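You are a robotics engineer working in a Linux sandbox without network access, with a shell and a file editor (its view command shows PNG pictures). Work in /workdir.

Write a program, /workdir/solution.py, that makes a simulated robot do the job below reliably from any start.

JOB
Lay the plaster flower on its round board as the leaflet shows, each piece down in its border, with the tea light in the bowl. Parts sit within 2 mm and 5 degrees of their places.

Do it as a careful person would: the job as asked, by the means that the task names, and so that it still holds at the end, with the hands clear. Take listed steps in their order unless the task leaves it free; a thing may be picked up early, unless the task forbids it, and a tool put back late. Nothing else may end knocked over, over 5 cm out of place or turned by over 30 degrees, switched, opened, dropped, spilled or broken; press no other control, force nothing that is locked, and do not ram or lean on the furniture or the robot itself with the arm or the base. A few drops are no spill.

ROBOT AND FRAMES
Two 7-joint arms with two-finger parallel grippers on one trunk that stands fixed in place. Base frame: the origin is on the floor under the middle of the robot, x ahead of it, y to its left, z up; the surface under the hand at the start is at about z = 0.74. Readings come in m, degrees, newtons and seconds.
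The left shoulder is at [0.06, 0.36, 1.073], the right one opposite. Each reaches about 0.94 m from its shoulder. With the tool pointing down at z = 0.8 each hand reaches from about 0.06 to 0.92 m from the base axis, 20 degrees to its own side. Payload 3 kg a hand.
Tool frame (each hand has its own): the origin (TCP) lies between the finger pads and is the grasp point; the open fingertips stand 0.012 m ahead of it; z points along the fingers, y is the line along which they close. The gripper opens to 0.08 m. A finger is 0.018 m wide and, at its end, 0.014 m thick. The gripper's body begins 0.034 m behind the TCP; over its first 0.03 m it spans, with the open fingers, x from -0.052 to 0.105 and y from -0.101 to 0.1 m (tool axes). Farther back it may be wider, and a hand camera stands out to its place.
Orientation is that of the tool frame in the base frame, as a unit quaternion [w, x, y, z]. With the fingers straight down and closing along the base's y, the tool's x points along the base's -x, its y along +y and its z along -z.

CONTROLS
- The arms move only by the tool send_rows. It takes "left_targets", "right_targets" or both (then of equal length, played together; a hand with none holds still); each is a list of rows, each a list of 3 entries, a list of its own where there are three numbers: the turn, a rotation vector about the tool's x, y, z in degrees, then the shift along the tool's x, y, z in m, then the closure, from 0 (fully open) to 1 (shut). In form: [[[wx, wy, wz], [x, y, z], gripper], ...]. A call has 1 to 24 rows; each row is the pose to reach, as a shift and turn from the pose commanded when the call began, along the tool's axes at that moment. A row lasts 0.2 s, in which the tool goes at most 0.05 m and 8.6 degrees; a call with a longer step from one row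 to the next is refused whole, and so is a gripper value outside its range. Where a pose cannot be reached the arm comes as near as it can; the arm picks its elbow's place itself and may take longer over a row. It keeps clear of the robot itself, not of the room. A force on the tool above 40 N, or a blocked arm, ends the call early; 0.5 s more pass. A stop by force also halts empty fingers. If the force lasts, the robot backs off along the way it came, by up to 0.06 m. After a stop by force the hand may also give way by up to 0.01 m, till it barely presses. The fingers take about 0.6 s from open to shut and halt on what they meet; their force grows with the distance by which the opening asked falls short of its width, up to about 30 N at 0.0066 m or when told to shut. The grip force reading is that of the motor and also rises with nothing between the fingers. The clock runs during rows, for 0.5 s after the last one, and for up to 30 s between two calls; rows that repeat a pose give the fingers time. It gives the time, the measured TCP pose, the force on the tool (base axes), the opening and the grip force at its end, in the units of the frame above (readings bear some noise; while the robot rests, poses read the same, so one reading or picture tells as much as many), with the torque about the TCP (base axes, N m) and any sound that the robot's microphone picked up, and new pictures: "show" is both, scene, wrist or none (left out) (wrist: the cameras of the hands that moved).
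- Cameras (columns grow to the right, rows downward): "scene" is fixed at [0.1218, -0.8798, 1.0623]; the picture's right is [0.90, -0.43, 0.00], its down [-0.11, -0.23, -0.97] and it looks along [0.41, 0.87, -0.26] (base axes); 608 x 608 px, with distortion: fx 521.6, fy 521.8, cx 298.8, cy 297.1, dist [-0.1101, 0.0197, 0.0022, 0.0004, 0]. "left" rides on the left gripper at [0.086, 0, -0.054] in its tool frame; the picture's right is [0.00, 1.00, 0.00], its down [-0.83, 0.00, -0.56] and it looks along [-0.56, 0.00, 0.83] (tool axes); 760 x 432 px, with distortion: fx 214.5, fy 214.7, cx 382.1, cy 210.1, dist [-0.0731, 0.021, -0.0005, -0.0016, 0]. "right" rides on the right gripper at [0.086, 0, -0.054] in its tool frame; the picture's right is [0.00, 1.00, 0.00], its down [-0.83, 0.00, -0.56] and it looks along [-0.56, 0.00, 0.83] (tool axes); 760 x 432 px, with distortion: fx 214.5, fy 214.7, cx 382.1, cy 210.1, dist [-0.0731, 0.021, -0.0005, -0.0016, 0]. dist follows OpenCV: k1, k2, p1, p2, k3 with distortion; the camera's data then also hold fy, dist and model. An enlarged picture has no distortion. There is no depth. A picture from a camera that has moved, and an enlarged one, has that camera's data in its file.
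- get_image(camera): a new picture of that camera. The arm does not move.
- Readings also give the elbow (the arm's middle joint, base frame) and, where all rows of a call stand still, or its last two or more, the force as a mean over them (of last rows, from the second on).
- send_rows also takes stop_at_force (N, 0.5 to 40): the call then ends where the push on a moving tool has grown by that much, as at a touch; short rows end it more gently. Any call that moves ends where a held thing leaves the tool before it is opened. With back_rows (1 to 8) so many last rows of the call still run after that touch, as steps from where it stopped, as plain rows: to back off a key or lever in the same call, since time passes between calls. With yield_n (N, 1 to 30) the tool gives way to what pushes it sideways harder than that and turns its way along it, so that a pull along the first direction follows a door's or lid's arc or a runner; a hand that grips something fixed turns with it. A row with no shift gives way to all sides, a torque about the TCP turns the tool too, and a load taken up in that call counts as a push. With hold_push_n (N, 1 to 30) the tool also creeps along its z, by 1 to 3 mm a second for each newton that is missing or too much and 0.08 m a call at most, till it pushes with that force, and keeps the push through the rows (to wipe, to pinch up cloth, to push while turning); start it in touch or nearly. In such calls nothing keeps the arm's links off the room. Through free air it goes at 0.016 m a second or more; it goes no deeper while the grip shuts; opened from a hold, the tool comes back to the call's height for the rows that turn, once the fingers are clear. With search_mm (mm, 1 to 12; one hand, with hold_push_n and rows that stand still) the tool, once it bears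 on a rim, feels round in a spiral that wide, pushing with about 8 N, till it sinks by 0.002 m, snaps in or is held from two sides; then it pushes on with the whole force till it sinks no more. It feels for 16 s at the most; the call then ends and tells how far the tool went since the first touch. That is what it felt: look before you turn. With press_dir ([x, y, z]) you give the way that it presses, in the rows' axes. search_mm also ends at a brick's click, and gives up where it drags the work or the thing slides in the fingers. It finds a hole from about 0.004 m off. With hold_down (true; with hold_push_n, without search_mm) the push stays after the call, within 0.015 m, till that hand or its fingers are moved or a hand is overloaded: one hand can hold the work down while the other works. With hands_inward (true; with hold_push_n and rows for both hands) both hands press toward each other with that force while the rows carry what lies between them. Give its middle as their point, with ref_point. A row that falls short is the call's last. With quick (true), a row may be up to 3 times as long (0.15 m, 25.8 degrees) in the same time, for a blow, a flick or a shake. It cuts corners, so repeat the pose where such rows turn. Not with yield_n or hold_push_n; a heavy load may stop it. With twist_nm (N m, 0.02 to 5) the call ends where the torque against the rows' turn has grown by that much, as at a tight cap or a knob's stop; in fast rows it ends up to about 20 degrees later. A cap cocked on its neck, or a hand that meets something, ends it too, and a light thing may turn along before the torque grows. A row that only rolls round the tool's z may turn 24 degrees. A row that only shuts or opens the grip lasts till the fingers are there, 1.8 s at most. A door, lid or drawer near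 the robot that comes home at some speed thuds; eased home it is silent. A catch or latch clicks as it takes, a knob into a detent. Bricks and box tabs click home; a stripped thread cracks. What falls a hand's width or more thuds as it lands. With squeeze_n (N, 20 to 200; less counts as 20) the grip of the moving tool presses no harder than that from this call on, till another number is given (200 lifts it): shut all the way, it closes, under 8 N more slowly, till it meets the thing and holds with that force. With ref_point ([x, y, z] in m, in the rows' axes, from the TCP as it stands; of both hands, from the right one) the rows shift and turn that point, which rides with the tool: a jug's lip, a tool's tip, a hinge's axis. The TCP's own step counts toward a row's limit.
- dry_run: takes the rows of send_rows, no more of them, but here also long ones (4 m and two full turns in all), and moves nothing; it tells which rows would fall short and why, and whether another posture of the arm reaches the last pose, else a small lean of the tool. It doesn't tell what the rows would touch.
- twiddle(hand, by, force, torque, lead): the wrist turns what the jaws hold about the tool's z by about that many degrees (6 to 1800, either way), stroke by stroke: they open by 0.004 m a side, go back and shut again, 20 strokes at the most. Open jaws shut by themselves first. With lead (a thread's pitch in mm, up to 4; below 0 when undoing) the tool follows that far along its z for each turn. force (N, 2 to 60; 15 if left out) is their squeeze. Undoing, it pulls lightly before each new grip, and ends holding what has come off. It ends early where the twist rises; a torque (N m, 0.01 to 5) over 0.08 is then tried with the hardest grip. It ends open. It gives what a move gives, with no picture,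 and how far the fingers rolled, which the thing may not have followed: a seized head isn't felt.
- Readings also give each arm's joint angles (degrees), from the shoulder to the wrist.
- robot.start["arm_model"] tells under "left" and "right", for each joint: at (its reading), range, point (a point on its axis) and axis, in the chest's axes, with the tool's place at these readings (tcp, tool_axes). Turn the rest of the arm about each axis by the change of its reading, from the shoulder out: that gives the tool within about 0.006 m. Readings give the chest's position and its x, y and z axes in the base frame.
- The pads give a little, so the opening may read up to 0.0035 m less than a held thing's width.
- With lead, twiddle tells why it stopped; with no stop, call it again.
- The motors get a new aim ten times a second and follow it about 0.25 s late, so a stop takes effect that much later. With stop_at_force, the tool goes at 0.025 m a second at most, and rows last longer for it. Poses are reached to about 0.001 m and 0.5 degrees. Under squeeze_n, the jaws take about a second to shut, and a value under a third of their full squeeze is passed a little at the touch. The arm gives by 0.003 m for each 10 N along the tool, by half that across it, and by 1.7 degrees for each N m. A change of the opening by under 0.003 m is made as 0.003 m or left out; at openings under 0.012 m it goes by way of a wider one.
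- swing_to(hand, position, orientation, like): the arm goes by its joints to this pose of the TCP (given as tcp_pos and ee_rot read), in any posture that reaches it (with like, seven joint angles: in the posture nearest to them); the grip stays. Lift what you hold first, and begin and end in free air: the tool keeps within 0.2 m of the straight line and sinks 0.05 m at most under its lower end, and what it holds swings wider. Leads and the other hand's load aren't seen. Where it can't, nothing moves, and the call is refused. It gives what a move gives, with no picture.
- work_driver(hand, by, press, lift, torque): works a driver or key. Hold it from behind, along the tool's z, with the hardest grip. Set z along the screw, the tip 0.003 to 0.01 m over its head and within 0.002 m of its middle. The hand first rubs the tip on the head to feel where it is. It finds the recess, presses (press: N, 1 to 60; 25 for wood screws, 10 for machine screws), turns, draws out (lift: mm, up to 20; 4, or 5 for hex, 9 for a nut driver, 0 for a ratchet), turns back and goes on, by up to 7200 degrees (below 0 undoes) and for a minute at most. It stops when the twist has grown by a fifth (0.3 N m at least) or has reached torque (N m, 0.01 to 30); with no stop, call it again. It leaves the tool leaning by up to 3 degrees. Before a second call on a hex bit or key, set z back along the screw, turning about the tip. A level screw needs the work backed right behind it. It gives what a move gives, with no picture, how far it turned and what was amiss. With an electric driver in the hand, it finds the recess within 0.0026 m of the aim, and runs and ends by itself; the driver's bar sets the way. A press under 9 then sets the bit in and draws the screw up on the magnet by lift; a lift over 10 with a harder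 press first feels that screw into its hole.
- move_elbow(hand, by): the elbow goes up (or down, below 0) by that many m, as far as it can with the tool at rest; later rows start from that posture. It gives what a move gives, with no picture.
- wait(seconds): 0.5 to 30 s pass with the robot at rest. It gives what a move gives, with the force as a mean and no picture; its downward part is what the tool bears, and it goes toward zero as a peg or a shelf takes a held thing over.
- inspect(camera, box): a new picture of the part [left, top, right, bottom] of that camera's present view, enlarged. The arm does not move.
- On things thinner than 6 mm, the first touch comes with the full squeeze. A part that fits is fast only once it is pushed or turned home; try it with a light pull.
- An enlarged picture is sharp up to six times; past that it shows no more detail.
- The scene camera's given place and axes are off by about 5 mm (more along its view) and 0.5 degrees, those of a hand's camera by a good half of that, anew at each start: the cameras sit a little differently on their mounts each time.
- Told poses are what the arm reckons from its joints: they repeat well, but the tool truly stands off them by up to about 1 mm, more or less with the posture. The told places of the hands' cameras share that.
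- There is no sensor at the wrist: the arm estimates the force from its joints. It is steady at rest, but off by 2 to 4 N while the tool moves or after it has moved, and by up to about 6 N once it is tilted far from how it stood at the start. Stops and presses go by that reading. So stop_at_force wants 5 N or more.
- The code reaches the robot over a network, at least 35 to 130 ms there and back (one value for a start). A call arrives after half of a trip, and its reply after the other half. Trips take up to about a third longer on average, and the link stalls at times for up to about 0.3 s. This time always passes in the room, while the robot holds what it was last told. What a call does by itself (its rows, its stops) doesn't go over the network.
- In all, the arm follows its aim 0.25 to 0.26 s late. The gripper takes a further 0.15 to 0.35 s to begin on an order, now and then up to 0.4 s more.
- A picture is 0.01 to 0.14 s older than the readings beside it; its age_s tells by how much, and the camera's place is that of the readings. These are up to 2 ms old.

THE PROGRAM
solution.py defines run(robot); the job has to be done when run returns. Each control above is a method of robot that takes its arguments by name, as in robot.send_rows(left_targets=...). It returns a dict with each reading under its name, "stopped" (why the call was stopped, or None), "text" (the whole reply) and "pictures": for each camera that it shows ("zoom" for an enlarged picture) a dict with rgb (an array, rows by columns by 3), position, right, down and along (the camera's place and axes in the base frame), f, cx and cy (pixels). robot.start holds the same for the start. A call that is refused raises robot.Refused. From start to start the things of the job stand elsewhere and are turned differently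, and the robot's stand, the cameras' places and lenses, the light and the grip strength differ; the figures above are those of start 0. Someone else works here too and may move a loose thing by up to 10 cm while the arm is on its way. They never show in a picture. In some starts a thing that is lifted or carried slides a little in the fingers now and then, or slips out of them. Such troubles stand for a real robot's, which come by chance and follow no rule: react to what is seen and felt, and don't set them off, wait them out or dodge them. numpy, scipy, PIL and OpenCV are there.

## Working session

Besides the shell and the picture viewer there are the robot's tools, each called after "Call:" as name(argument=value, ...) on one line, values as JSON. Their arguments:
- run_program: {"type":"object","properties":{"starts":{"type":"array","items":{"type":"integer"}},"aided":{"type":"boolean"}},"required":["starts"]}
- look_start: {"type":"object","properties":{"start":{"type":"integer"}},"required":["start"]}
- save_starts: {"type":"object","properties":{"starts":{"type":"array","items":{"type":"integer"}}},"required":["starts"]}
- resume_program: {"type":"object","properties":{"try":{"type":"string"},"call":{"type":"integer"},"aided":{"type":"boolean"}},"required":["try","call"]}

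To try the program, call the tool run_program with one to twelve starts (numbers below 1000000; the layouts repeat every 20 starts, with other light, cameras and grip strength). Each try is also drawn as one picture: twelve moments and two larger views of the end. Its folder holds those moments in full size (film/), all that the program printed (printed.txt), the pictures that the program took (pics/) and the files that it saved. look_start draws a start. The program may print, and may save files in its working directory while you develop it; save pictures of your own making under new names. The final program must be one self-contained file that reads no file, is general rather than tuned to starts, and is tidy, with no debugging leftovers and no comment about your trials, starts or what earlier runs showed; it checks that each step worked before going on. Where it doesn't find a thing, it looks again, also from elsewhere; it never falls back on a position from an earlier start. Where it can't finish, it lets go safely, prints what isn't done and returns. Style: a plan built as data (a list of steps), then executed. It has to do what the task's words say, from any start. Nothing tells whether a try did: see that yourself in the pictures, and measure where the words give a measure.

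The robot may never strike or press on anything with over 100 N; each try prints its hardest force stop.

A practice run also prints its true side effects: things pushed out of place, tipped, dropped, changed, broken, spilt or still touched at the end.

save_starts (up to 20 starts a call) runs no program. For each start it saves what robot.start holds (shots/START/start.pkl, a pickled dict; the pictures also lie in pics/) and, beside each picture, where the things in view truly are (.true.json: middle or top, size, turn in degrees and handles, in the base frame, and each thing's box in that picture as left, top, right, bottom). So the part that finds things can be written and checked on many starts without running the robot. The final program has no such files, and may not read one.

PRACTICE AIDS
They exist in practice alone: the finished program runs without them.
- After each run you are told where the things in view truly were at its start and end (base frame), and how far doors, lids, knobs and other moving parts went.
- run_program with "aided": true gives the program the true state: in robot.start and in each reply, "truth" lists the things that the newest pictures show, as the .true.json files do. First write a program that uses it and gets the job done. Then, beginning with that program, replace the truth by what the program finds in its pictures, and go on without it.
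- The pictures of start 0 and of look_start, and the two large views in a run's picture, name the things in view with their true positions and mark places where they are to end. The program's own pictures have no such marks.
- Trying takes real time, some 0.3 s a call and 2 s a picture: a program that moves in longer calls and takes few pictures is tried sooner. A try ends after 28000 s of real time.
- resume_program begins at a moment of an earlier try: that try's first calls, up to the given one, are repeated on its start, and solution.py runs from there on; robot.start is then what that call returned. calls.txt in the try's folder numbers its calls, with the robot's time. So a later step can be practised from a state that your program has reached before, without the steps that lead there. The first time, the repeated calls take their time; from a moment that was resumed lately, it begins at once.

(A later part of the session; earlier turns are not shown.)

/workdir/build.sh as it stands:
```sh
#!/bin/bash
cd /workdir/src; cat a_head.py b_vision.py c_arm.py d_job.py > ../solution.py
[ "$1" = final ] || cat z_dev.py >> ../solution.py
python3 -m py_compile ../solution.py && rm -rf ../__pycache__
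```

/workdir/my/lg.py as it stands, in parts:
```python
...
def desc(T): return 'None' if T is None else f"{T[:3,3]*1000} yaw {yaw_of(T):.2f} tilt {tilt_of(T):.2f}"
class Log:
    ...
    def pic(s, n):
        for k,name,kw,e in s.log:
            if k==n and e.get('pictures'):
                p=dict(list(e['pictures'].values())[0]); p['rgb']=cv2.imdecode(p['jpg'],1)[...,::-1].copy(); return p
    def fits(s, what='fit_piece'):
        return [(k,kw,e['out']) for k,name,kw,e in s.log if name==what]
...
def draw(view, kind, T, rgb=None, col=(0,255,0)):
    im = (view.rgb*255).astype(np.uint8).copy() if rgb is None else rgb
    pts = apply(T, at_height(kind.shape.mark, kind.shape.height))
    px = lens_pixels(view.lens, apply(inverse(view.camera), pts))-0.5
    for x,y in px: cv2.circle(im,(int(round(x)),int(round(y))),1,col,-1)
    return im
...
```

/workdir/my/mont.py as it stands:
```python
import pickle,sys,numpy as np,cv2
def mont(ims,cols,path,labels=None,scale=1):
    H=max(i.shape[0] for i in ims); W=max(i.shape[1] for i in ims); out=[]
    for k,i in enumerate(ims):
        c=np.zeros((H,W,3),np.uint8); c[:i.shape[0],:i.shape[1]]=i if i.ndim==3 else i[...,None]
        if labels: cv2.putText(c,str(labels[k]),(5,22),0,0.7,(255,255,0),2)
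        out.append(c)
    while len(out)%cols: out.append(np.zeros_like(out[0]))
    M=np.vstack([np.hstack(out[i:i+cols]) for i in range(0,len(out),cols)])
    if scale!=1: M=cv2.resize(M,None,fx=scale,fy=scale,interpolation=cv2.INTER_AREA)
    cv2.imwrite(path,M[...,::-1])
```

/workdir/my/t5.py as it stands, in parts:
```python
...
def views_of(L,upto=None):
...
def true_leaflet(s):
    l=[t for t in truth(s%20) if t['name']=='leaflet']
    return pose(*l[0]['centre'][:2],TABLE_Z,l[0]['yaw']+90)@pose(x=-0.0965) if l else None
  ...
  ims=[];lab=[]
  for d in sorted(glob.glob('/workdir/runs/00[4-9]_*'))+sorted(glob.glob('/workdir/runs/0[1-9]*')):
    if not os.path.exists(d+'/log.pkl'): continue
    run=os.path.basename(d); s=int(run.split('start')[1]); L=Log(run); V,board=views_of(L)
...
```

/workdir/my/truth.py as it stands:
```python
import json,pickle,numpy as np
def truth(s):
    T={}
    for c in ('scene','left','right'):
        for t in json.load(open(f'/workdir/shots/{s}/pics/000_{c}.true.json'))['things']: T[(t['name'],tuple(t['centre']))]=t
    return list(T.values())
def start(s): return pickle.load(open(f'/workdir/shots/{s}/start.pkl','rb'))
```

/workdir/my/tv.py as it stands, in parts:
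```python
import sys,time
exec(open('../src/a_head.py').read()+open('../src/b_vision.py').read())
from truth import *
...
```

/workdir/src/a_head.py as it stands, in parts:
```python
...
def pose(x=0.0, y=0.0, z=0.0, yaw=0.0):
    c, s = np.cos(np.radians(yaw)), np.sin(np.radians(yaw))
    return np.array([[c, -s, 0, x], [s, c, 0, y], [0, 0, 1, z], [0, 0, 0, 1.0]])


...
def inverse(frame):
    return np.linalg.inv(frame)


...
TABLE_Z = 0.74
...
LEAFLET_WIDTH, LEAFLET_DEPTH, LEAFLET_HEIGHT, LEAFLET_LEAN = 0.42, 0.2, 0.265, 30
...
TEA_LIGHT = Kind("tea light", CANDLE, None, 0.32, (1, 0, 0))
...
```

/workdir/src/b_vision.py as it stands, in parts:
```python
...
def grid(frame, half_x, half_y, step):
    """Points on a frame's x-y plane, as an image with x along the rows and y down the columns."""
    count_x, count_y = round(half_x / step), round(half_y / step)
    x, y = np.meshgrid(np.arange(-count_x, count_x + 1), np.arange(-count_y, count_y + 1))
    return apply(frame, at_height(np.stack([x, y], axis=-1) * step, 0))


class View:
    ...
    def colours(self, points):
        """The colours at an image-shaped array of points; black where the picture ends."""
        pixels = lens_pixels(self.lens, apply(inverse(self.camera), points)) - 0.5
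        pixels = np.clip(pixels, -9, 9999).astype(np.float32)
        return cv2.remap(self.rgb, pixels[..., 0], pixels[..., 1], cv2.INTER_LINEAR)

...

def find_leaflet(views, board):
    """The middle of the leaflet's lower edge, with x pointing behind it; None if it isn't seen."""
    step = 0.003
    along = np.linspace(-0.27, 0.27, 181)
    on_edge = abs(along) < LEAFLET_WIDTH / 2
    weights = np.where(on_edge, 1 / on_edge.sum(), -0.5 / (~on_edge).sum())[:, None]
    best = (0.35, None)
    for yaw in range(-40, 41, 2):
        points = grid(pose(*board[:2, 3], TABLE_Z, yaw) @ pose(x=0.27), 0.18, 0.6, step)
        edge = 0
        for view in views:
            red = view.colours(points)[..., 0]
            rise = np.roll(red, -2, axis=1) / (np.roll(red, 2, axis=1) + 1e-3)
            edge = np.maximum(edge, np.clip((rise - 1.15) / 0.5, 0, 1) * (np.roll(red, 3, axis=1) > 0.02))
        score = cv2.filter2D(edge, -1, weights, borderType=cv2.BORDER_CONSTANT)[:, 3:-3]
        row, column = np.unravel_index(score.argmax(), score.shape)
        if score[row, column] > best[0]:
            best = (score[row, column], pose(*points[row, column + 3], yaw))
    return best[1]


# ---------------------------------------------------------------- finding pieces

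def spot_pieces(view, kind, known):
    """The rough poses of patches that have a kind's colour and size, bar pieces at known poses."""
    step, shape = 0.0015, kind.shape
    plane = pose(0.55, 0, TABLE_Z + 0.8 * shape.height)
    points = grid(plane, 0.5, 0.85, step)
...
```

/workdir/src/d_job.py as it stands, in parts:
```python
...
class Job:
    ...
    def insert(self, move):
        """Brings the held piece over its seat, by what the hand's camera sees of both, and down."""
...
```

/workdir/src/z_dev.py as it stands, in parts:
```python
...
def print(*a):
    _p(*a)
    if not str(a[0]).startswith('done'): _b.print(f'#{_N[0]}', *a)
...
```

View /workdir/my/m.png

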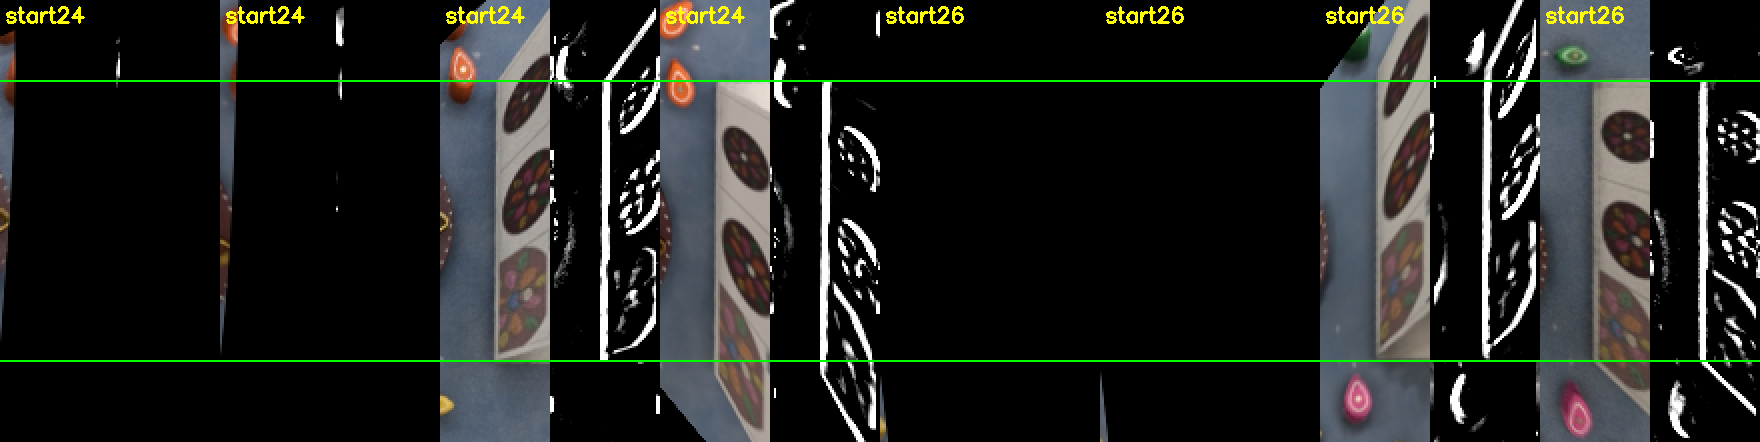

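```bash
cd /workdir && python3 - <<'E'
p='src/b_vision.py'; s=open(p).read()
a=s.index('def find_leaflet'); b=s.index('# ---------------------------------------------------------------- finding pieces')
new='''def find_leaflet(views, board):
    """The middle of the leaflet's lower edge, with x pointing behind it; None if it isn't seen.

    That edge is the only one of its length that all views put at the same spot on the table.
    """
    step = 0.003
    on_edge = abs(np.arange(-85, 86) * step) < LEAFLET_WIDTH / 2
    weights = np.where(on_edge, 1, -1)[:, None] / on_edge.sum()
    best = (0.3, None)
    for yaw in range(-40, 41):
        points = grid(pose(*board[:2, 3], TABLE_Z, yaw) @ pose(x=0.27), 0.18, 0.6, step)
        edges, seen = 0, 0
        for view in views:
            red = view.colours(points)[..., 0]
            before, behind = np.roll(red, 1, axis=1), np.roll(red, -1, axis=1)
            shows = (np.roll(red, 2, axis=1) > 0.02) & (np.roll(red, -2, axis=1) > 0.02)
            edges = edges + shows * np.clip((behind / (before + 1e-3) - 1.1) / 0.5, 0, 1)
            seen = seen + shows
        agreed = (edges / np.maximum(seen, 1)) ** 2
        score = cv2.filter2D(agreed, -1, weights, borderType=cv2.BORDER_CONSTANT)[:, 3:-3]
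        row, column = np.unravel_index(score.argmax(), score.shape)
        if score[row, column] > best[0]:
            best = (score[row, column], pose(*points[row, column + 3], yaw))
    return best[1]


'''
open(p,'w').write(s[:a]+new+s[b:])
E
sed -i 's/    return best\[1\]$/    return best[1]/' src/b_vision.py
cat > my/t7.py <<'E'
import sys,time; sys.path.insert(0,'/workdir/my')
from t5 import *
src=open('/workdir/src/b_vision.py').read(); a=src.index('def find_leaflet'); b=src.index('# ---------------------------------------------------------------- finding pieces')
exec(src[a:b].replace('return best[1]','return best'))
for d in sorted(glob.glob('/workdir/runs/00[4-9]_*'))+sorted(glob.glob('/workdir/runs/0[1-9]*')):
    if not os.path.exists(d+'/log.pkl'): continue
    run=os.path.basename(d); s=int(run.split('start')[1]); L=Log(run); V,board=views_of(L); t=time.time()
    sc,T=find_leaflet(V,board); G=true_leaflet(s)
    print(run,len(V),f'{sc:.2f} {time.time()-t:.1f}s',desc(T),'err',desc(inverse(G)@T) if G is not None and T is not None else '')
E
python3 my/t7.py
```

```text
004_start0 4 0.97 2.0s [750.77  43.6  740.  ] yaw -3.00 tilt 0.00 err [2.05 1.66 0.  ] yaw -0.00 tilt 0.00
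005_start21 4 0.54 2.0s [638.22  53.29 740.  ] yaw -7.00 tilt 0.00 err [ 0.22 -3.14  0.  ] yaw 1.00 tilt 0.00
005_start22 4 0.83 2.0s [634.55   9.07 740.  ] yaw 1.00 tilt 0.00 err [ 0.01 -1.24  0.  ] yaw -0.00 tilt 0.00
005_start23 4 0.98 2.0s [770.48 104.9  740.  ] yaw -1.00 tilt 0.00 err 
006_start24 4 0.97 1.7s [638.97  25.55 740.  ] yaw -3.00 tilt 0.00 err [ 1.36 -0.43  0.  ] yaw -0.00 tilt 0.00
006_start26 4 0.59 1.8s [ 679.34 -119.8   740.  ] yaw 8.00 tilt 0.00 err [-1.44  4.88  0.  ] yaw 0.00 tilt 0.00
006_start27 4 0.85 1.8s [ 890.29 -108.22  740.  ] yaw 0.00 tilt 0.00 err 
006_start29 4 0.75 1.7s [ 675.08 -247.39  740.  ] yaw 7.00 tilt 0.00 err [ 3.76 -1.09  0.  ] yaw 0.00 tilt 0.00
006_start36 4 0.64 1.8s [821.65  -1.58 740.  ] yaw 3.00 tilt 0.00 err [ 1.99 -0.64  0.  ] yaw 0.00 tilt 0.00
006_start37 4 0.74 1.8s [841.68  47.58 740.  ] yaw 6.00 tilt 0.00 err [5.79 1.07 0.  ] yaw 0.00 tilt 0.00
```

```bash
cd /workdir && sed -i 's|(behind / (before + 1e-3) - 1.1) / 0.5|(behind / (before + 1e-3) - 1.08) / 0.3|' src/b_vision.py && sed -i 's/    sc,T=find_leaflet(V,board); G/    print("   first two only", find_leaflet(V[:2],board)[0]); sc,T=find_leaflet(V,board); G/' my/t7.py && python3 my/t7.py; ./build.sh
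```

```text
   first two only 0.3
004_start0 4 0.97 3.5s [750.77  43.6  740.  ] yaw -3.00 tilt 0.00 err [2.05 1.66 0.  ] yaw -0.00 tilt 0.00
   first two only 0.3
005_start21 4 0.69 3.4s [638.58  56.26 740.  ] yaw -7.00 tilt 0.00 err [ 0.16 -0.14  0.  ] yaw 1.00 tilt 0.00
   first two only 0.3
005_start22 4 0.95 2.6s [634.5   12.07 740.  ] yaw 1.00 tilt 0.00 err [0.01 1.76 0.  ] yaw -0.00 tilt 0.00
   first two only 0.3
005_start23 4 0.98 2.9s [770.48 104.9  740.  ] yaw -1.00 tilt 0.00 err 
   first two only 0.3
006_start24 4 0.97 2.8s [638.97  25.55 740.  ] yaw -3.00 tilt 0.00 err [ 1.36 -0.43  0.  ] yaw -0.00 tilt 0.00
   first two only 0.3
006_start26 4 0.74 2.8s [ 679.75 -122.77  740.  ] yaw 8.00 tilt 0.00 err [-1.44  1.88  0.  ] yaw 0.00 tilt 0.00
   first two only 0.3
006_start27 4 0.98 2.7s [889.37 -99.25 740.  ] yaw -1.00 tilt 0.00 err 
   first two only 0.3
006_start29 4 0.84 2.1s [ 675.45 -250.36  740.  ] yaw 7.00 tilt 0.00 err [ 3.76 -4.09  0.  ] yaw 0.00 tilt 0.00
   first two only 0.3
006_start36 4 0.81 2.2s [821.65  -1.58 740.  ] yaw 3.00 tilt 0.00 err [ 1.99 -0.64  0.  ] yaw 0.00 tilt 0.00
   first two only 0.3
006_start37 4 0.96 2.1s [841.99  44.6  740.  ] yaw 6.00 tilt 0.00 err [ 5.79 -1.93  0.  ] yaw 0.00 tilt 0.00
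```

Call:
run_program(starts=[47,57,31,25,28,30])

```text
start 47: the program ran to its end; ended at 554 s after 385 calls; force stops 0; side effects: none; picture: runs/007_start47/film.png
truly, at the start (base frame, m): flower board middle [0.715, -0.046, 0.749], turned -179.0 degrees; pink plaster petal middle [0.505, 0.133, 0.749], turned 119.0 degrees; orange plaster petal middle [0.514, -0.425, 0.749], turned 103.0 degrees; pink plaster petal middle [0.668, 0.42, 0.749], turned -46.0 degrees; orange plaster petal middle [0.561, -0.247, 0.749], turned -100.0 degrees; pink plaster petal middle [0.592, 0.215, 0.749], turned -2.0 degrees; orange plaster petal middle [0.775, -0.324, 0.749], turned -25.0 degrees; green plaster leaf middle [0.731, -0.246, 0.749], turned -172.0 degrees; yellow plaster leaf middle [0.851, 0.198, 0.749], turned -120.0 degrees; green plaster leaf middle [0.803, -0.396, 0.749], turned 74.0 degrees; yellow plaster leaf middle [0.514, 0.221, 0.749], turned -18.0 degrees; green plaster leaf middle [0.71, -0.461, 0.749], turned 41.0 degrees; yellow plaster leaf middle [0.505, 0.028, 0.749], turned -40.0 degrees; lamp bowl middle [0.674, 0.172, 0.751], turned 175.0 degrees; tea light middle [0.873, -0.554, 0.749], turned 4.0 degrees
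truly, at the end (base frame, m): flower board middle [0.715, -0.046, 0.749], turned -179.0 degrees; pink plaster petal middle [0.75, 0.016, 0.761], turned 61.0 degrees; orange plaster petal middle [0.679, 0.014, 0.761], turned 121.0 degrees; pink plaster petal middle [0.645, -0.048, 0.761], turned -179.0 degrees; orange plaster petal middle [0.681, -0.109, 0.761], turned -119.0 degrees; pink plaster petal middle [0.752, -0.107, 0.761], turned -59.0 degrees; orange plaster petal middle [0.787, -0.045, 0.761], turned 1.0 degrees; green plaster leaf middle [0.621, -0.103, 0.761], turned -149.0 degrees; yellow plaster leaf middle [0.81, 0.011, 0.761], turned -149.0 degrees; green plaster leaf middle [0.812, -0.099, 0.761], turned 151.0 degrees; yellow plaster leaf middle [0.619, 0.008, 0.761], turned -29.0 degrees; green plaster leaf middle [0.714, 0.064, 0.761], turned 91.0 degrees; yellow plaster leaf middle [0.717, -0.156, 0.761], turned -89.0 degrees; lamp bowl middle [0.715, -0.047, 0.763], turned 160.0 degrees; tea light middle [0.715, -0.047, 0.775], turned 34.0 degrees
#385 the flower is laid

start 57: the program ran to its end; ended at 1017 s after 713 calls; force stops 0; side effects: none; picture: runs/007_start57/film.png
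truly, at the start (base frame, m): flower board middle [0.644, 0.048, 0.749], turned -91.0 degrees; pink plaster petal middle [0.525, 0.255, 0.749], turned 4.0 degrees; orange plaster petal middle [0.542, -0.272, 0.749], turned 172.0 degrees; pink plaster petal middle [0.653, 0.264, 0.749], turned -129.0 degrees; orange plaster petal middle [0.452, -0.215, 0.749], turned -16.0 degrees; pink plaster petal middle [0.755, 0.264, 0.749], turned 100.0 degrees; orange plaster petal middle [0.626, -0.435, 0.749], turned -90.0 degrees; green plaster leaf middle [0.866, -0.235, 0.749], turned -129.0 degrees; yellow plaster leaf middle [0.548, 0.338, 0.749], turned 85.0 degrees; green plaster leaf middle [0.455, -0.377, 0.749], turned -110.0 degrees; yellow plaster leaf middle [0.804, 0.365, 0.749], turned 63.0 degrees; green plaster leaf middle [0.722, -0.221, 0.749], turned -174.0 degrees; yellow plaster leaf middle [0.56, 0.439, 0.749], turned 6.0 degrees; lamp bowl middle [0.671, 0.492, 0.751], turned -118.0 degrees; tea light middle [0.702, -0.335, 0.749], turned -84.0 degrees
truly, at the end (base frame, m): flower board middle [0.644, 0.048, 0.749], turned -91.0 degrees; pink plaster petal middle [0.706, 0.082, 0.761], turned 29.0 degrees; orange plaster petal middle [0.582, 0.014, 0.761], turned -151.0 degrees; pink plaster petal middle [0.642, -0.023, 0.761], turned -92.0 degrees; orange plaster petal middle [0.645, 0.118, 0.761], turned 89.0 degrees; pink plaster petal middle [0.583, 0.084, 0.761], turned 149.0 degrees; orange plaster petal middle [0.704, 0.011, 0.761], turned -31.0 degrees; green plaster leaf middle [0.701, 0.142, 0.761], turned -121.0 degrees; yellow plaster leaf middle [0.587, -0.046, 0.761], turned 59.0 degrees; green plaster leaf middle [0.697,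 -0.049, 0.761], turned -61.0 degrees; yellow plaster leaf middle [0.591, 0.144, 0.761], turned -62.0 degrees; green plaster leaf middle [0.533, 0.05, 0.761], turned 179.0 degrees; yellow plaster leaf middle [0.753, 0.045, 0.761], turned -1.0 degrees; lamp bowl middle [0.644, 0.048, 0.763], turned -176.0 degrees; tea light middle [0.715, -0.157, 0.749], turned -12.0 degrees
#88 trying again: the left arm was stopped: stopped in row 7 (left hand): the held thing left the tool; the commanded pose is now the measured one
#156 trying again: the left arm was stopped: stopped in row 7 (left hand): the held thing left the tool; the commanded pose is now the measured one
#406 the tea light met its border; aiming anew
#414 the tea light met its border; aiming anew
#419 the tea light met its border; aiming anew
#424 the tea light met its border; aiming anew
#425 trying again: the tea light won't go in
#450 the tea light met its border; aiming anew
#455 the tea light met its border; aiming anew
#463 the tea light met its border; aiming anew
#468 the tea light met its border; aiming anew
#473 the tea light met its border; aiming anew
#474 trying again: the tea light won't go in
#499 the tea light met its border; aiming anew
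#507 the tea light met its border; aiming anew
#512 the tea light met its border; aiming anew
#517 the tea light met its border; aiming anew
#522 the tea light met its border; aiming anew
#523 trying again: the tea light won't go in
#548 the tea light met its border; aiming anew
#556 the tea light met its border; aiming anew
#561 the tea light met its border; aiming anew
#564 trying again: the tea light doesn't show between the fingers
#577 trying again: the tea light lies otherwise than it did
#592 the tea light met its border; aiming anew
#600 the tea light met its border; aiming anew
#603 trying again: the tea light doesn't show between the fingers
#631 the tea light met its border; aiming anew
#639 the tea light met its border; aiming anew
#647 the tea light met its border; aiming anew
#648 trying again: the tea light won't go in
#658 trying again: no hand can get at the tea light
#664 trying again: the tea light lies otherwise than it did
#679 the tea light met its border; aiming anew
#684 the tea light met its border; aiming anew
#689 the tea light met its border; aiming anew
#694 the tea light met its border; aiming anew
#699 the tea light met its border; aiming anew
#704 the tea light met its border; aiming anew
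#705 trying again: the tea light won't go in
#713 not done: put the tea light in the bowl

start 31: the program ran to its end; ended at 528 s after 370 calls; force stops 0; side effects: none; picture: runs/007_start31/film.png
truly, at the start (base frame, m): flower board middle [0.475, 0.1, 0.749], turned -90.0 degrees; pink plaster petal middle [0.443, 0.356, 0.749], turned -58.0 degrees; orange plaster petal middle [0.687, -0.097, 0.749], turned -148.0 degrees; pink plaster petal middle [0.584, 0.375, 0.749], turned 154.0 degrees; orange plaster petal middle [0.382, -0.122, 0.749], turned 94.0 degrees; pink plaster petal middle [0.587, 0.305, 0.749], turned 175.0 degrees; orange plaster petal middle [0.433, -0.343, 0.749], turned -38.0 degrees; green plaster leaf middle [0.458, -0.147, 0.749], turned 174.0 degrees; yellow plaster leaf middle [0.373, 0.314, 0.749], turned 76.0 degrees; green plaster leaf middle [0.374, -0.241, 0.749], turned 109.0 degrees; yellow plaster leaf middle [0.575, 0.497, 0.749], turned 72.0 degrees; green plaster leaf middle [0.679, -0.215, 0.749], turned -157.0 degrees; yellow plaster leaf middle [0.663, 0.383, 0.749], turned -85.0 degrees; lamp bowl middle [0.547, 0.579, 0.751], turned -121.0 degrees; tea light middle [0.601, -0.112, 0.749], turned -11.0 degrees; leaflet middle [0.816, 0.19, 0.873], turned -94.0 degrees
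truly, at the end (base frame, m): flower board middle [0.475, 0.1, 0.749], turned -90.0 degrees; pink plaster petal middle [0.475, 0.03, 0.761], turned -90.0 degrees; orange plaster petal middle [0.413, 0.064, 0.761], turned -150.0 degrees; pink plaster petal middle [0.537, 0.135, 0.761], turned 30.0 degrees; orange plaster petal middle [0.475, 0.171, 0.761], turned 90.0 degrees; pink plaster petal middle [0.413, 0.135, 0.761], turned 150.0 degrees; orange plaster petal middle [0.536, 0.064, 0.761], turned -30.0 degrees; green plaster leaf middle [0.364, 0.1, 0.761], turned 180.0 degrees; yellow plaster leaf middle [0.42, 0.005, 0.761], turned 60.0 degrees; green plaster leaf middle [0.53, 0.005, 0.761], turned 120.0 degrees; yellow plaster leaf middle [0.586, 0.1, 0.761], turned 0.0 degrees; green plaster leaf middle [0.53, 0.195, 0.761], turned -120.0 degrees; yellow plaster leaf middle [0.42, 0.196, 0.761], turned -60.0 degrees; lamp bowl middle [0.475, 0.101, 0.763], turned -169.0 degrees; tea light middle [0.475, 0.101, 0.775], turned -12.0 degrees
#332 trying again: the tea light lies otherwise than it did
#370 the flower is laid

start 25: the program ran to its end; ended at 538 s after 363 calls; force stops 0; side effects: none; picture: runs/007_start25/film.png
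truly, at the start (base frame, m): flower board middle [0.545, -0.065, 0.749], turned -89.0 degrees; pink plaster petal middle [0.456, 0.18, 0.749], turned 130.0 degrees; orange plaster petal middle [0.442, -0.505, 0.749], turned -159.0 degrees; pink plaster petal middle [0.533, 0.308, 0.749], turned 63.0 degrees; orange plaster petal middle [0.635, -0.298, 0.749], turned -29.0 degrees; pink plaster petal middle [0.592, 0.408, 0.749], turned 55.0 degrees; orange plaster petal middle [0.539, -0.33, 0.749], turned 53.0 degrees; green plaster leaf middle [0.709, -0.424, 0.749], turned 137.0 degrees; yellow plaster leaf middle [0.361, 0.218, 0.749], turned 124.0 degrees; green plaster leaf middle [0.522, -0.409, 0.749], turned 56.0 degrees; yellow plaster leaf middle [0.351, -0.021, 0.749], turned -67.0 degrees; green plaster leaf middle [0.618, -0.472, 0.749], turned -110.0 degrees; yellow plaster leaf middle [0.541, 0.161, 0.749], turned -58.0 degrees; lamp bowl middle [0.636, 0.237, 0.751], turned 59.0 degrees; tea light middle [0.381, -0.359, 0.749], turned -160.0 degrees; leaflet middle [0.858, -0.114, 0.873], turned -94.0 degrees
truly, at the end (base frame, m): flower board middle [0.545, -0.064, 0.749], turned -89.0 degrees; pink plaster petal middle [0.483, -0.03, 0.761], turned 150.0 degrees; orange plaster petal middle [0.483, -0.1, 0.761], turned -150.0 degrees; pink plaster petal middle [0.606, -0.028, 0.761], turned 30.0 degrees; orange plaster petal middle [0.606, -0.099, 0.761], turned -29.0 degrees; pink plaster petal middle [0.546, -0.135, 0.761], turned -89.0 degrees; orange plaster petal middle [0.544, 0.006, 0.761], turned 90.0 degrees; green plaster leaf middle [0.434, -0.066, 0.761], turned -180.0 degrees; yellow plaster leaf middle [0.488, 0.031,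 0.761], turned 121.0 degrees; green plaster leaf middle [0.598, 0.031, 0.761], turned 60.0 degrees; yellow plaster leaf middle [0.491, -0.161, 0.761], turned -120.0 degrees; green plaster leaf middle [0.6, -0.16, 0.761], turned -60.0 degrees; yellow plaster leaf middle [0.654, -0.063, 0.761], turned 1.0 degrees; lamp bowl middle [0.545, -0.065, 0.763], turned 15.0 degrees; tea light middle [0.546, -0.065, 0.775], turned -114.0 degrees
#190 the orange petal met its border; aiming anew
#363 the flower is laid

start 28: the program ran to its end; ended at 1064 s after 730 calls; force stops 0; side effects: none; picture: runs/007_start28/film.png
truly, at the start (base frame, m): flower board middle [0.525, -0.05, 0.749], turned -90.0 degrees; pink plaster petal middle [0.425, 0.145, 0.749], turned 23.0 degrees; orange plaster petal middle [0.616, -0.308, 0.749], turned 35.0 degrees; pink plaster petal middle [0.371, 0.354, 0.749], turned 9.0 degrees; orange plaster petal middle [0.395, -0.309, 0.749], turned -31.0 degrees; pink plaster petal middle [0.516, 0.158, 0.749], turned -34.0 degrees; orange plaster petal middle [0.397, -0.235, 0.749], turned -170.0 degrees; green plaster leaf middle [0.54, -0.277, 0.749], turned 178.0 degrees; yellow plaster leaf middle [0.502, 0.415, 0.749], turned -115.0 degrees; green plaster leaf middle [0.399, -0.383, 0.749], turned -30.0 degrees; yellow plaster leaf middle [0.582, 0.243, 0.749], turned 123.0 degrees; green plaster leaf middle [0.508, -0.5, 0.749], turned -132.0 degrees; yellow plaster leaf middle [0.515, 0.333, 0.749], turned -15.0 degrees; lamp bowl middle [0.602, 0.323, 0.751], turned 114.0 degrees; tea light middle [0.723, -0.419, 0.749], turned 159.0 degrees; leaflet middle [0.818, 0.015, 0.873], turned -95.0 degrees
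truly, at the end (base frame, m): flower board middle [0.525, -0.05, 0.749], turned -90.0 degrees; pink plaster petal middle [0.463, -0.014, 0.761], turned 150.0 degrees; orange plaster petal middle [0.525, 0.02, 0.761], turned 90.0 degrees; pink plaster petal middle [0.587, -0.015, 0.761], turned 30.0 degrees; orange plaster petal middle [0.586, -0.085, 0.761], turned -30.0 degrees; pink plaster petal middle [0.525, -0.121, 0.761], turned -90.0 degrees; orange plaster petal middle [0.463, -0.085, 0.761], turned -150.0 degrees; green plaster leaf middle [0.58, 0.044, 0.761], turned -120.0 degrees; yellow plaster leaf middle [0.634, -0.05, 0.761], turned 180.0 degrees; green plaster leaf middle [0.414, -0.05, 0.761], turned 0.0 degrees; yellow plaster leaf middle [0.47, -0.145, 0.761], turned 60.0 degrees; green plaster leaf middle [0.58, -0.146, 0.761], turned -60.0 degrees; yellow plaster leaf middle [0.47, 0.045, 0.761], turned -60.0 degrees; lamp bowl middle [0.525, -0.051, 0.763], turned 104.0 degrees; tea light middle [0.466, -0.26, 0.749], turned -103.0 degrees
#336 the tea light met its border; aiming anew
#339 trying again: the tea light doesn't show between the fingers
#364 the tea light met its border; aiming anew
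#369 the tea light met its border; aiming anew
#377 the tea light met its border; aiming anew
#382 the tea light met its border; aiming anew
#387 the tea light met its border; aiming anew
#388 trying again: the tea light won't go in
#413 the tea light met its border; aiming anew
#418 the tea light met its border; aiming anew
#423 the tea light met its border; aiming anew
#428 the tea light met its border; aiming anew
#433 the tea light met its border; aiming anew
#438 the tea light met its border; aiming anew
#439 trying again: the tea light won't go in
#464 the tea light met its border; aiming anew
#469 the tea light met its border; aiming anew
#474 the tea light met its border; aiming anew
#482 the tea light met its border; aiming anew
#487 the tea light met its border; aiming anew
#488 trying again: the tea light won't go in
#513 the tea light met its border; aiming anew
#516 trying again: the tea light doesn't show between the fingers
#541 the tea light met its border; aiming anew
#546 the tea light met its border; aiming anew
#554 the tea light met its border; aiming anew
#559 the tea light met its border; aiming anew
#564 the tea light met its border; aiming anew
#565 trying again: the tea light won't go in
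#590 the tea light met its border; aiming anew
#593 trying again: the tea light doesn't show between the fingers
#618 the tea light met its border; aiming anew
#626 the tea light met its border; aiming anew
#634 the tea light met its border; aiming anew
#637 trying again: the tea light doesn't show between the fingers
#662 the tea light met its border; aiming anew
#670 the tea light met its border; aiming anew
#673 trying again: the tea light doesn't show between the fingers
#698 the tea light met its border; aiming anew
#706 the tea light met its border; aiming anew
#711 the tea light met its border; aiming anew
#716 the tea light met its border; aiming anew
#721 the tea light met its border; aiming anew
#722 trying again: the tea light won't go in
#730 not done: put the tea light in the bowl

start 30: the program ran to its end; ended at 745 s after 480 calls; force stops 0; side effects: none; picture: runs/007_start30/film.png
truly, at the start (base frame, m): flower board middle [0.422, 0.036, 0.749], turned -89.0 degrees; pink plaster petal middle [0.273, 0.403, 0.749], turned -13.0 degrees; orange plaster petal middle [0.475, -0.173, 0.749], turned -30.0 degrees; pink plaster petal middle [0.234, 0.01, 0.749], turned -91.0 degrees; orange plaster petal middle [0.314, -0.24, 0.749], turned -5.0 degrees; pink plaster petal middle [0.276, 0.231, 0.749], turned -4.0 degrees; orange plaster petal middle [0.344, -0.456, 0.749], turned -91.0 degrees; green plaster leaf middle [0.297, -0.38, 0.749], turned -46.0 degrees; yellow plaster leaf middle [0.607, 0.294, 0.749], turned -61.0 degrees; green plaster leaf middle [0.301, -0.163, 0.749], turned -26.0 degrees; yellow plaster leaf middle [0.648, 0.381, 0.749], turned -147.0 degrees; green plaster leaf middle [0.542,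 -0.242, 0.749], turned -170.0 degrees; yellow plaster leaf middle [0.513, 0.26, 0.749], turned 174.0 degrees; lamp bowl middle [0.488, 0.479, 0.751], turned 51.0 degrees; tea light middle [0.429, -0.286, 0.749], turned -160.0 degrees; leaflet middle [0.714, 0.032, 0.873], turned -90.0 degrees
truly, at the end (base frame, m): flower board middle [0.422, 0.036, 0.749], turned -89.0 degrees; pink plaster petal middle [0.36, 0.07, 0.761], turned 151.0 degrees; orange plaster petal middle [0.484, 0.002, 0.761], turned -29.0 degrees; pink plaster petal middle [0.423, -0.035, 0.761], turned -89.0 degrees; orange plaster petal middle [0.42, 0.106, 0.761], turned 91.0 degrees; pink plaster petal middle [0.482, 0.072, 0.761], turned 31.0 degrees; orange plaster petal middle [0.361, -0.001, 0.761], turned -148.0 degrees; green plaster leaf middle [0.311, 0.033, 0.761], turned 1.0 degrees; yellow plaster leaf middle [0.369, -0.06, 0.761], turned -119.0 degrees; green plaster leaf middle [0.479, -0.059, 0.761], turned -59.0 degrees; yellow plaster leaf middle [0.531, 0.038, 0.761], turned -179.0 degrees; green plaster leaf middle [0.475, 0.132, 0.761], turned -119.0 degrees; yellow plaster leaf middle [0.364, 0.13, 0.761], turned 121.0 degrees; lamp bowl middle [0.421, 0.035, 0.763], turned 8.0 degrees; tea light middle [0.421, -0.179, 0.749], turned -174.0 degrees
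#234 trying again: the green leaf isn't where it was
#365 the tea light met its border; aiming anew
#373 the tea light met its border; aiming anew
#381 the tea light met its border; aiming anew
#386 the tea light met its border; aiming anew
#387 trying again: the tea light won't go in
#412 the tea light met its border; aiming anew
#420 the tea light met its border; aiming anew
#428 the tea light met its border; aiming anew
#432 trying again: the tea light won't go in
#442 trying again: no hand can get at the tea light
#448 trying again: the tea light lies otherwise than it did
#458 trying again: the tea light can't go in as it is held
#467 trying again: no hand can get at the tea light
#470 trying again: no hand can get at the tea light
#473 trying again: no hand can get at the tea light
#476 trying again: no hand can get at the tea light
#479 trying again: no hand can get at the tea light
#480 not done: put the tea light in the bowl
```

```bash
cd /workdir && for r in 007_start28 007_start30; do echo == $r; grep -n "CHECK lamp" runs/$r/dev.txt | head -2; awk '/choose: .* tea light/{f=1} f' runs/$r/dev.txt | head -32 | cut -c1-230; done
```

```text
== 007_start28
50:   #74 t=99.5 sits: CHECK lamp bowl True [ 0.37 -0.31  0.33] yaw -0.00 tilt 0.08
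   #322 t=464.4 choose: right tea light cost 0.10 direct from [ 723.7  -420.82  740.  ] yaw 0.00 tilt 0.00 to [525.49 -49.74 766.  ] yaw 29.92 tilt 0.00 grip [ 0.   0.  22.2] yaw 30.00 tilt 0.00
   #324 t=468.3 look_for: tea light [ 723.   -419.4   740.23] yaw 0.00 tilt 0.07
   #326 t=472.2 lower: left -0.10 mm force [0.6, 0.6, 0.7] joints [-23.8, 49.0, 20.4, 96.8, -25.0, 38.7, -20.2]
   #327 t=473.8 open_to: 0.0 -> 34.9 force 41.2
   #330 t=480.6 see_board: [525.07 -51.01 751.85] yaw 119.64 tilt 0.09 n=20
   #331 t=480.6 look_for: tea light [527.29 -47.06 794.91] yaw 29.73 tilt 2.10
   #331 t=480.6 see_held: grip [-2.57 -1.6  24.31] [0.01 1.69] yaw 30.00 off [ 2.89  1.42 28.91] yaw -0.19 tilt 2.10
   #333 t=482.9 see_board: [524.73 -50.76 751.79] yaw 119.71 tilt 0.04 n=21
   #334 t=482.9 look_for: tea light [524.68 -50.19 777.46] yaw 29.75 tilt 0.11
   #334 t=482.9 see_held: grip [-2.68 -1.64 24.43] [-0.01  1.74] yaw 30.00 off [-0.21  0.51 11.61] yaw 0.10 tilt 0.17
   #336 t=487.4 STOPPED stopped in row 9 (right hand): the force on the tool changed by as much as was asked; the commanded pose now lies on the row's line, as far along as the tool got
   #336 t=487.4 lower: left 4.28 mm force [1.1, 0.0, 0.4] joints [0.3, 34.7, 31.6, 122.0, -34.3, 34.0, -2.6]
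the tea light met its border; aiming anew
   #338 t=489.2 see_board: [525.05 -50.61 751.83] yaw 119.76 tilt 0.07 n=21
   #339 t=489.2 look_for: tea light None
trying again: the tea light doesn't show between the fingers
   #340 t=490.8 open_to: 0.0 -> 35.0 force 42.3
   #343 t=499.4 STOPPED stopped in row 13 (right hand): the force on the tool changed by as much as was asked; the commanded pose now lies on the row's line, as far along as the tool got
   #343 t=499.4 lower: left 0.57 mm force [1.3, 0.6, -0.7] joints [-12.2, 23.4, 19.7, 147.0, -35.8, 14.9, 0.2]
   #344 t=500.9 open_to: 47.0 -> 47.0 force 0.1
   #349 t=507.3 look_for: tea light [ 471.61 -255.24  735.31] yaw -0.02 tilt 4.15
   #349 t=507.3 scan: right 1 loose, tubs []
   #350 t=507.3 choose: right tea light cost 0.09 direct from [ 471.61 -255.24  735.31] yaw -0.02 tilt 4.15 to [525.13 -50.14 766.  ] yaw 29.75 tilt 0.00 grip [ 0.   0.  22.2] yaw 60.00 tilt 0.00
   #352 t=512.4 look_for: tea light [ 469.63 -255.17  738.04] yaw -0.06 tilt 1.78
   #354 t=516.3 lower: left -0.30 mm force [-0.1, 0.4, -0.5] joints [-6.1, 23.1, 14.0, 148.3, -29.9, 10.5, -23.7]
   #355 t=517.9 open_to: 0.0 -> 34.3 force 44.4
   #358 t=523.1 see_board: [525.15 -50.83 751.9 ] yaw 119.70 tilt 0.13 n=27
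   #359 t=523.1 look_for: tea light [526.44 -44.73 792.22] yaw 29.50 tilt 2.18
   #359 t=523.1 see_held: grip [-2.01 -3.7  25.14] [0.76 1.97] yaw 60.01 off [ 3.82  4.05 26.22] yaw -0.25 tilt 2.18
   #361 t=525.2 see_board: [525.22 -50.82 751.67] yaw 119.63 tilt 0.06 n=26
   #362 t=525.2 look_for: tea light [525.18 -50.44 777.22] yaw 29.84 tilt 0.39
   #362 t=525.2 see_held: grip [-2.04 -3.73 25.2 ] [0.75 1.95] yaw 60.01 off [-0.03 -0.04 11.32] yaw 0.14 tilt 0.45
== 007_start30
53:   #82 t=105.5 sits: CHECK lamp bowl True [ 0.18 -0.38  0.26] yaw -0.00 tilt 0.15
   #351 t=501.5 choose: right tea light cost 0.09 direct from [ 427.9  -284.83  740.  ] yaw -0.00 tilt 0.00 to [421.59  36.1  766.  ] yaw 46.22 tilt 0.00 grip [ 0.   0.  22.2] yaw 60.00 tilt 0.00
   #353 t=504.8 look_for: tea light [ 428.29 -285.99  740.78] yaw -0.00 tilt 0.19
   #355 t=508.8 lower: left 0.30 mm force [-0.5, -0.5, 1.6] joints [65.0, 27.5, -39.4, 151.0, 67.7, 18.4, -97.8]
   #356 t=510.3 open_to: 0.0 -> 35.0 force 29.9
   #359 t=516.5 see_board: [420.72  36.05 751.92] yaw 1.66 tilt 0.06 n=22
   #360 t=516.5 look_for: tea light [420.8   40.62 792.07] yaw 46.24 tilt 2.49
   #360 t=516.5 see_held: grip [-1.79 -2.97 25.1 ] [-0.36  2.1 ] yaw 60.00 off [ 2.71  3.69 26.07] yaw 0.02 tilt 2.49
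   #362 t=518.6 see_board: [420.8   35.92 752.05] yaw 1.52 tilt 0.07 n=22
   #363 t=518.6 look_for: tea light [420.77  35.47 778.51] yaw 46.58 tilt 0.26
   #363 t=518.6 see_held: grip [-1.78 -2.96 25.1 ] [-0.34  2.05] yaw 60.00 off [-0.26 -0.01 12.59] yaw -0.08 tilt 0.20
   #365 t=523.2 STOPPED stopped in row 9 (right hand): the force on the tool changed by as much as was asked; the commanded pose now lies on the row's line, as far along as the tool got
   #365 t=523.2 lower: left 3.26 mm force [0.0, 2.0, 0.6] joints [88.3, 34.2, -37.2, 127.2, 37.3, 30.3, -84.0]
the tea light met its border; aiming anew
   #367 t=525.0 see_board: [420.88  35.97 751.83] yaw 1.56 tilt 0.06 n=23
   #368 t=525.0 look_for: tea light [421.12  33.95 778.13] yaw 46.50 tilt 6.67
   #368 t=525.0 see_held: grip [-2.42 -4.02 24.49] [-0.49 -4.81] yaw 60.00 off [-1.07 -1.16 12.09] yaw -0.03 tilt 6.74
   #370 t=527.0 see_board: [420.52  35.9  751.88] yaw 1.61 tilt 0.07 n=17
   #371 t=527.0 look_for: tea light [421.47  35.55 778.63] yaw 46.48 tilt 0.43
   #371 t=527.0 see_held: grip [-2.44 -4.04 24.48] [-0.47 -4.79] yaw 60.00 off [ 0.23 -0.29 12.8 ] yaw -0.08 tilt 0.38
   #373 t=531.5 STOPPED stopped in row 9 (right hand): the force on the tool changed by as much as was asked; the commanded pose now lies on the row's line, as far along as the tool got
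   #373 t=531.5 lower: left 4.85 mm force [-0.6, 1.5, 0.8] joints [81.4, 31.1, -31.0, 128.7, 44.8, 27.5, -92.5]
the tea light met its border; aiming anew
   #375 t=533.3 see_board: [420.67  35.77 751.99] yaw 1.61 tilt 0.09 n=17
   #376 t=533.3 look_for: tea light [420.68  32.91 778.24] yaw 46.90 tilt 3.81
   #376 t=533.3 see_held: grip [-2.7  -4.43 24.07] [-0.66 -8.17] yaw 60.02 off [-1.94 -1.74 12.37] yaw 0.29 tilt 3.83
   #378 t=535.4 see_board: [420.72  35.92 751.94] yaw 1.54 tilt 0.02 n=14
   #379 t=535.4 look_for: tea light [420.5   35.94 778.05] yaw 46.50 tilt 0.29
   #379 t=535.4 see_held: grip [-2.78 -4.58 24.17] [-0.64 -8.13] yaw 60.02 off [ 0.14  0.69 12.06] yaw -0.11 tilt 0.20
   #381 t=539.7 STOPPED stopped in row 8 (right hand): the force on the tool changed by as much as was asked; the commanded pose now lies on the row's line, as far along as the tool got
   #381 t=539.7 lower: left 5.18 mm force [-0.4, 1.5, 2.7] joints [77.9, 29.9, -27.8, 129.4, 48.6, 25.9, -97.2]
the tea light met its border; aiming anew
   #383 t=541.5 see_board: [420.78  36.02 751.92] yaw 1.63 tilt 0.03 n=15
```

```bash
cd /workdir && for r in 007_start57 007_start31 007_start25 007_start47; do echo == $r; grep -n "CHECK lamp" runs/$r/dev.txt | head -2; awk '/choose: .* tea light/{f=1} f' runs/$r/dev.txt | grep -E "choose|see_held|lower|CHECK tea|open_to" | head -11 | cut -c1-230; done
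```

```text
== 007_start57
49:   #81 t=106.1 sits: CHECK lamp bowl True [ 0.05 -0.24  0.23] yaw -0.01 tilt 0.15
   #389 t=558.1 choose: right tea light cost 0.07 direct from [ 702.38 -334.93  740.  ] yaw -0.00 tilt 0.00 to [644.   47.9 766. ] yaw 28.66 tilt 0.00 grip [ 0.   0.  22.2] yaw 60.00 tilt 0.00
   #393 t=566.0 lower: left 0.40 mm force [0.2, -0.4, 0.8] joints [-17.7, 45.9, 20.6, 103.1, -25.4, 35.6, -42.1]
   #394 t=567.6 open_to: 0.0 -> 34.4 force 41.0
   #398 t=573.9 see_held: grip [-2.39 -5.38 25.85] [0.1  2.45] yaw 60.00 off [ 3.66  6.62 25.12] yaw 0.02 tilt 2.45
   #401 t=575.9 see_held: grip [-2.38 -5.4  25.89] [0.09 2.43] yaw 60.01 off [ 0.25  0.08 27.73] yaw 0.01 tilt 0.40
   #404 t=577.9 see_held: grip [-2.38 -5.41 25.9 ] [0.09 2.45] yaw 60.01 off [-0.21 -0.11 12.21] yaw 0.04 tilt 0.34
   #406 t=582.3 lower: left 3.59 mm force [0.2, 0.5, 4.1] joints [13.9, 54.2, 27.1, 83.1, -31.4, 51.7, -35.9]
   #409 t=584.1 see_held: grip [-2.52 -5.63 25.74] [0.09 1.17] yaw 60.01 off [-1.04 -0.23  8.4 ] yaw 0.02 tilt 1.47
   #412 t=586.1 see_held: grip [-2.55 -5.67 25.78] [0.13 1.21] yaw 60.02 off [ 0.1  -0.08 12.3 ] yaw 0.01 tilt 0.21
   #414 t=590.7 lower: left 3.70 mm force [0.1, -0.1, 0.2] joints [12.6, 53.9, 27.9, 84.4, -30.7, 50.1, -37.2]
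   #417 t=592.4 see_held: grip [-2.81 -6.01 25.45] [ 0.11 -1.14] yaw 60.02 off [ 0.23 -0.62 12.09] yaw -0.03 tilt 2.25
== 007_start31
48:   #69 t=98.5 sits: CHECK lamp bowl True [0.5  0.33 0.15] yaw -0.00 tilt 0.16
264:   #356 t=521.9 sits: CHECK lamp bowl True [-0.17  1.01  0.95] yaw 0.00 tilt 0.32
   #330 t=479.8 choose: right tea light cost 0.19 direct from [ 606.77 -123.4   732.04] yaw -0.03 tilt 3.00 to [476.03 100.15 766.  ] yaw 44.95 tilt 0.00 grip [ 0.   0.  22.2] yaw 60.00 tilt 0.00
   #334 t=491.4 choose: left tea light cost 0.16 direct from [ 599.39 -112.58  740.  ] yaw 0.05 tilt 0.00 to [476.03 100.15 766.  ] yaw -0.05 tilt 0.00 grip [ 0.   0.  22.2] yaw -90.00 tilt 0.00
   #339 t=502.0 lower: left 0.80 mm force [-0.5, -0.5, 3.3] joints [37.8, 54.6, 4.2, 81.6, -5.0, 43.8, -46.3]
   #340 t=503.5 open_to: 0.0 -> 36.0 force 38.4
   #344 t=508.8 see_held: grip [-0.06  0.64 22.85] [0.13 0.46] yaw -90.00 off [ 0.38 -1.23 27.05] yaw -0.03 tilt 0.63
   #347 t=510.8 see_held: grip [-0.06  0.6  22.82] [0.13 0.48] yaw -89.99 off [-0.44  0.06 12.58] yaw -0.02 tilt 0.08
   #349 t=515.2 lower: left 0.34 mm force [0.4, -0.1, 2.2] joints [28.8, 22.9, 2.6, 138.0, -5.6, 19.1, -53.5]
   #350 t=516.7 open_to: 47.0 -> 47.2 force 0.1
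   #353 t=518.7 sits: CHECK tea light True [-0.19  0.58  0.59] yaw -0.00 tilt 0.07
   #369 t=521.9 sits: CHECK tea light True [-0.62  0.68  1.19] yaw 0.00 tilt 0.32
done: look over the flower
== 007_start25
52:   #72 t=105.9 sits: CHECK lamp bowl True [0.18 0.19 0.2 ] yaw -0.01 tilt 0.22
267:   #349 t=530.3 sits: CHECK lamp bowl True [ 0.01 -0.26  1.2 ] yaw -0.00 tilt 0.30
   #328 t=499.7 choose: right tea light cost 0.16 direct from [ 380.26 -358.95  740.  ] yaw -0.00 tilt 0.00 to [544.91 -64.57 766.  ] yaw 45.78 tilt 0.00 grip [ 0.   0.  22.2] yaw 60.00 tilt 0.00
   #332 t=507.2 lower: left -0.10 mm force [1.0, -0.6, 1.0] joints [2.5, 15.7, 2.1, 166.3, 17.0, -2.4, -72.2]
   #333 t=509.0 open_to: 0.0 -> 36.2 force 44.0
   #337 t=515.3 see_held: grip [-0.7  -1.09 22.43] [-0.44  0.52] yaw 60.00 off [ 1.    2.15 28.19] yaw 0.06 tilt 1.15
   #340 t=517.8 see_held: grip [-0.6  -0.93 22.26] [-0.44  0.41] yaw 60.00 off [-0.62 -0.22 12.5 ] yaw 0.26 tilt 0.19
   #342 t=522.8 lower: left 0.33 mm force [-1.4, -1.2, 0.2] joints [32.8, 31.0, -1.4, 122.4, 0.2, 26.3, -74.4]
   #343 t=524.4 open_to: 47.0 -> 47.2 force 0.0
   #346 t=526.5 sits: CHECK tea light True [ 0.95 -0.56  0.56] yaw -0.01 tilt 0.16
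   #362 t=530.3 sits: CHECK tea light True [ 0.7  -0.51  1.11] yaw 0.00 tilt 0.07
done: look over the flower
the flower is laid
== 007_start47
53:   #83 t=108.0 sits: CHECK lamp bowl True [-0.34 -0.19  0.26] yaw 0.01 tilt 0.10
266:   #371 t=545.5 sits: CHECK lamp bowl True [-0.9  -0.47  1.27] yaw 0.00 tilt 0.26
   #348 t=508.6 choose: right tea light cost 3.89 direct from [ 874.59 -555.41  740.  ] yaw 0.00 tilt 0.00 to [714.39 -46.06 766.  ] yaw 30.98 tilt 0.00 grip [-1.3   0.75 24.7 ] yaw 150.00 tilt 22.00
   #352 t=518.1 lower: left -0.50 mm force [0.7, 1.5, -0.6] joints [-23.4, 72.6, 18.0, 56.2, -37.7, 34.8, -143.3]
   #353 t=520.1 open_to: 0.0 -> 36.0 force 29.7
   #358 t=528.5 see_held: grip [-1.38  0.83 24.5 ] [ 0.1  23.02] yaw 150.04 off [-0.02 -0.21 28.68] yaw 0.03 tilt 0.77
   #361 t=530.9 see_held: grip [-1.34  0.88 24.48] [ 0.14 22.94] yaw 150.05 off [-0.11  0.97 11.32] yaw 0.06 tilt 0.07
   #363 t=535.6 lower: left -0.02 mm force [-0.4, 0.7, 1.3] joints [8.3, 49.8, 18.6, 94.6, -57.0, 24.9, -113.0]
   #364 t=537.0 open_to: 47.0 -> 46.8 force 0.1
   #367 t=539.0 sits: CHECK tea light True [0.02 0.1  0.64] yaw -0.00 tilt 0.04
   #384 t=545.5 sits: CHECK tea light True [-0.21  0.2   1.11] yaw 0.00 tilt 0.16
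done: look over the flower
the flower is laid
```

```bash
cd /workdir && cat my/dbg.py; cat > my/t8.py <<'E'
import sys; sys.path.insert(0,'/workdir/my')
from lg import *
ims=[];lab=[]
for run,k in (('007_start28',331),('007_start30',360),('007_start57',398),('007_start31',344),('007_start25',337),('007_start57',391)):
    L=Log(run)
    for kk,kw,out in L.fits():
        if kk==k:
            v=L.view(k); im=draw(v,TEA_LIGHT,out) if out is not None else L.pic(k)['rgb']; ims.append(im); lab.append(f'{run} {k}')
mont(ims,3,'/workdir/my/m.png',lab,1)
E
python3 my/t8.py
```

```text
import sys; sys.path.insert(0,'/workdir/my')
from lg import *
import lg
def dbg(L,k,kw,save=None):
    view=View(L.pic(k),kw['camera']); kind=KN[kw['kind']]; shape=kind.shape
    rec=[]
    orig=lg.trace_mark
    def tm(view,shape,top,samples,reach):
        o,d=orig(view,shape,top,samples,reach); rec.append((top,samples,o,d,reach)); return o,d
    lg.trace_mark=tm
    out=lg.fit_piece(view,kind,kw['guess'],kw['reach'],kw['least'],pads(kw))
    lg.trace_mark=orig
    print(k,kw['kind'],'guess',desc(kw['guess']),'out',desc(out))
    for top,s,o,d,r in rec: print('   ',r,desc(top@pose(z=-shape.height)),'distinct',d.mean().round(2),'close',(d&(abs(o)<0.00032)).mean().round(2))
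    top,s,o,d,r=rec[-1]
    rgb=view.colours(grid(top,0.032,0.022,0.0001)); im=(np.clip(rgb,0,1)*255).astype(np.uint8).copy()
    for p,n,oo,dd in zip(s[0],s[1],o,d):
        q=(p+oo*n)/0.0001+[320,220]; cv2.circle(im,(int(round(q[0])),int(round(q[1]))),2,(0,255,0) if dd else (255,0,0),-1)
        q=p/0.0001+[320,220]; cv2.circle(im,(int(round(q[0])),int(round(q[1]))),1,(0,0,0),-1)
    return im
if __name__=='__main__':
    L=Log(sys.argv[1]); ks=[int(a) for a in sys.argv[2:]]
    ims=[dbg(L,k,kw) for k,kw,out in L.fits() if k in ks]
    mont(ims,2,'/workdir/my/m.png',ks,1)
```

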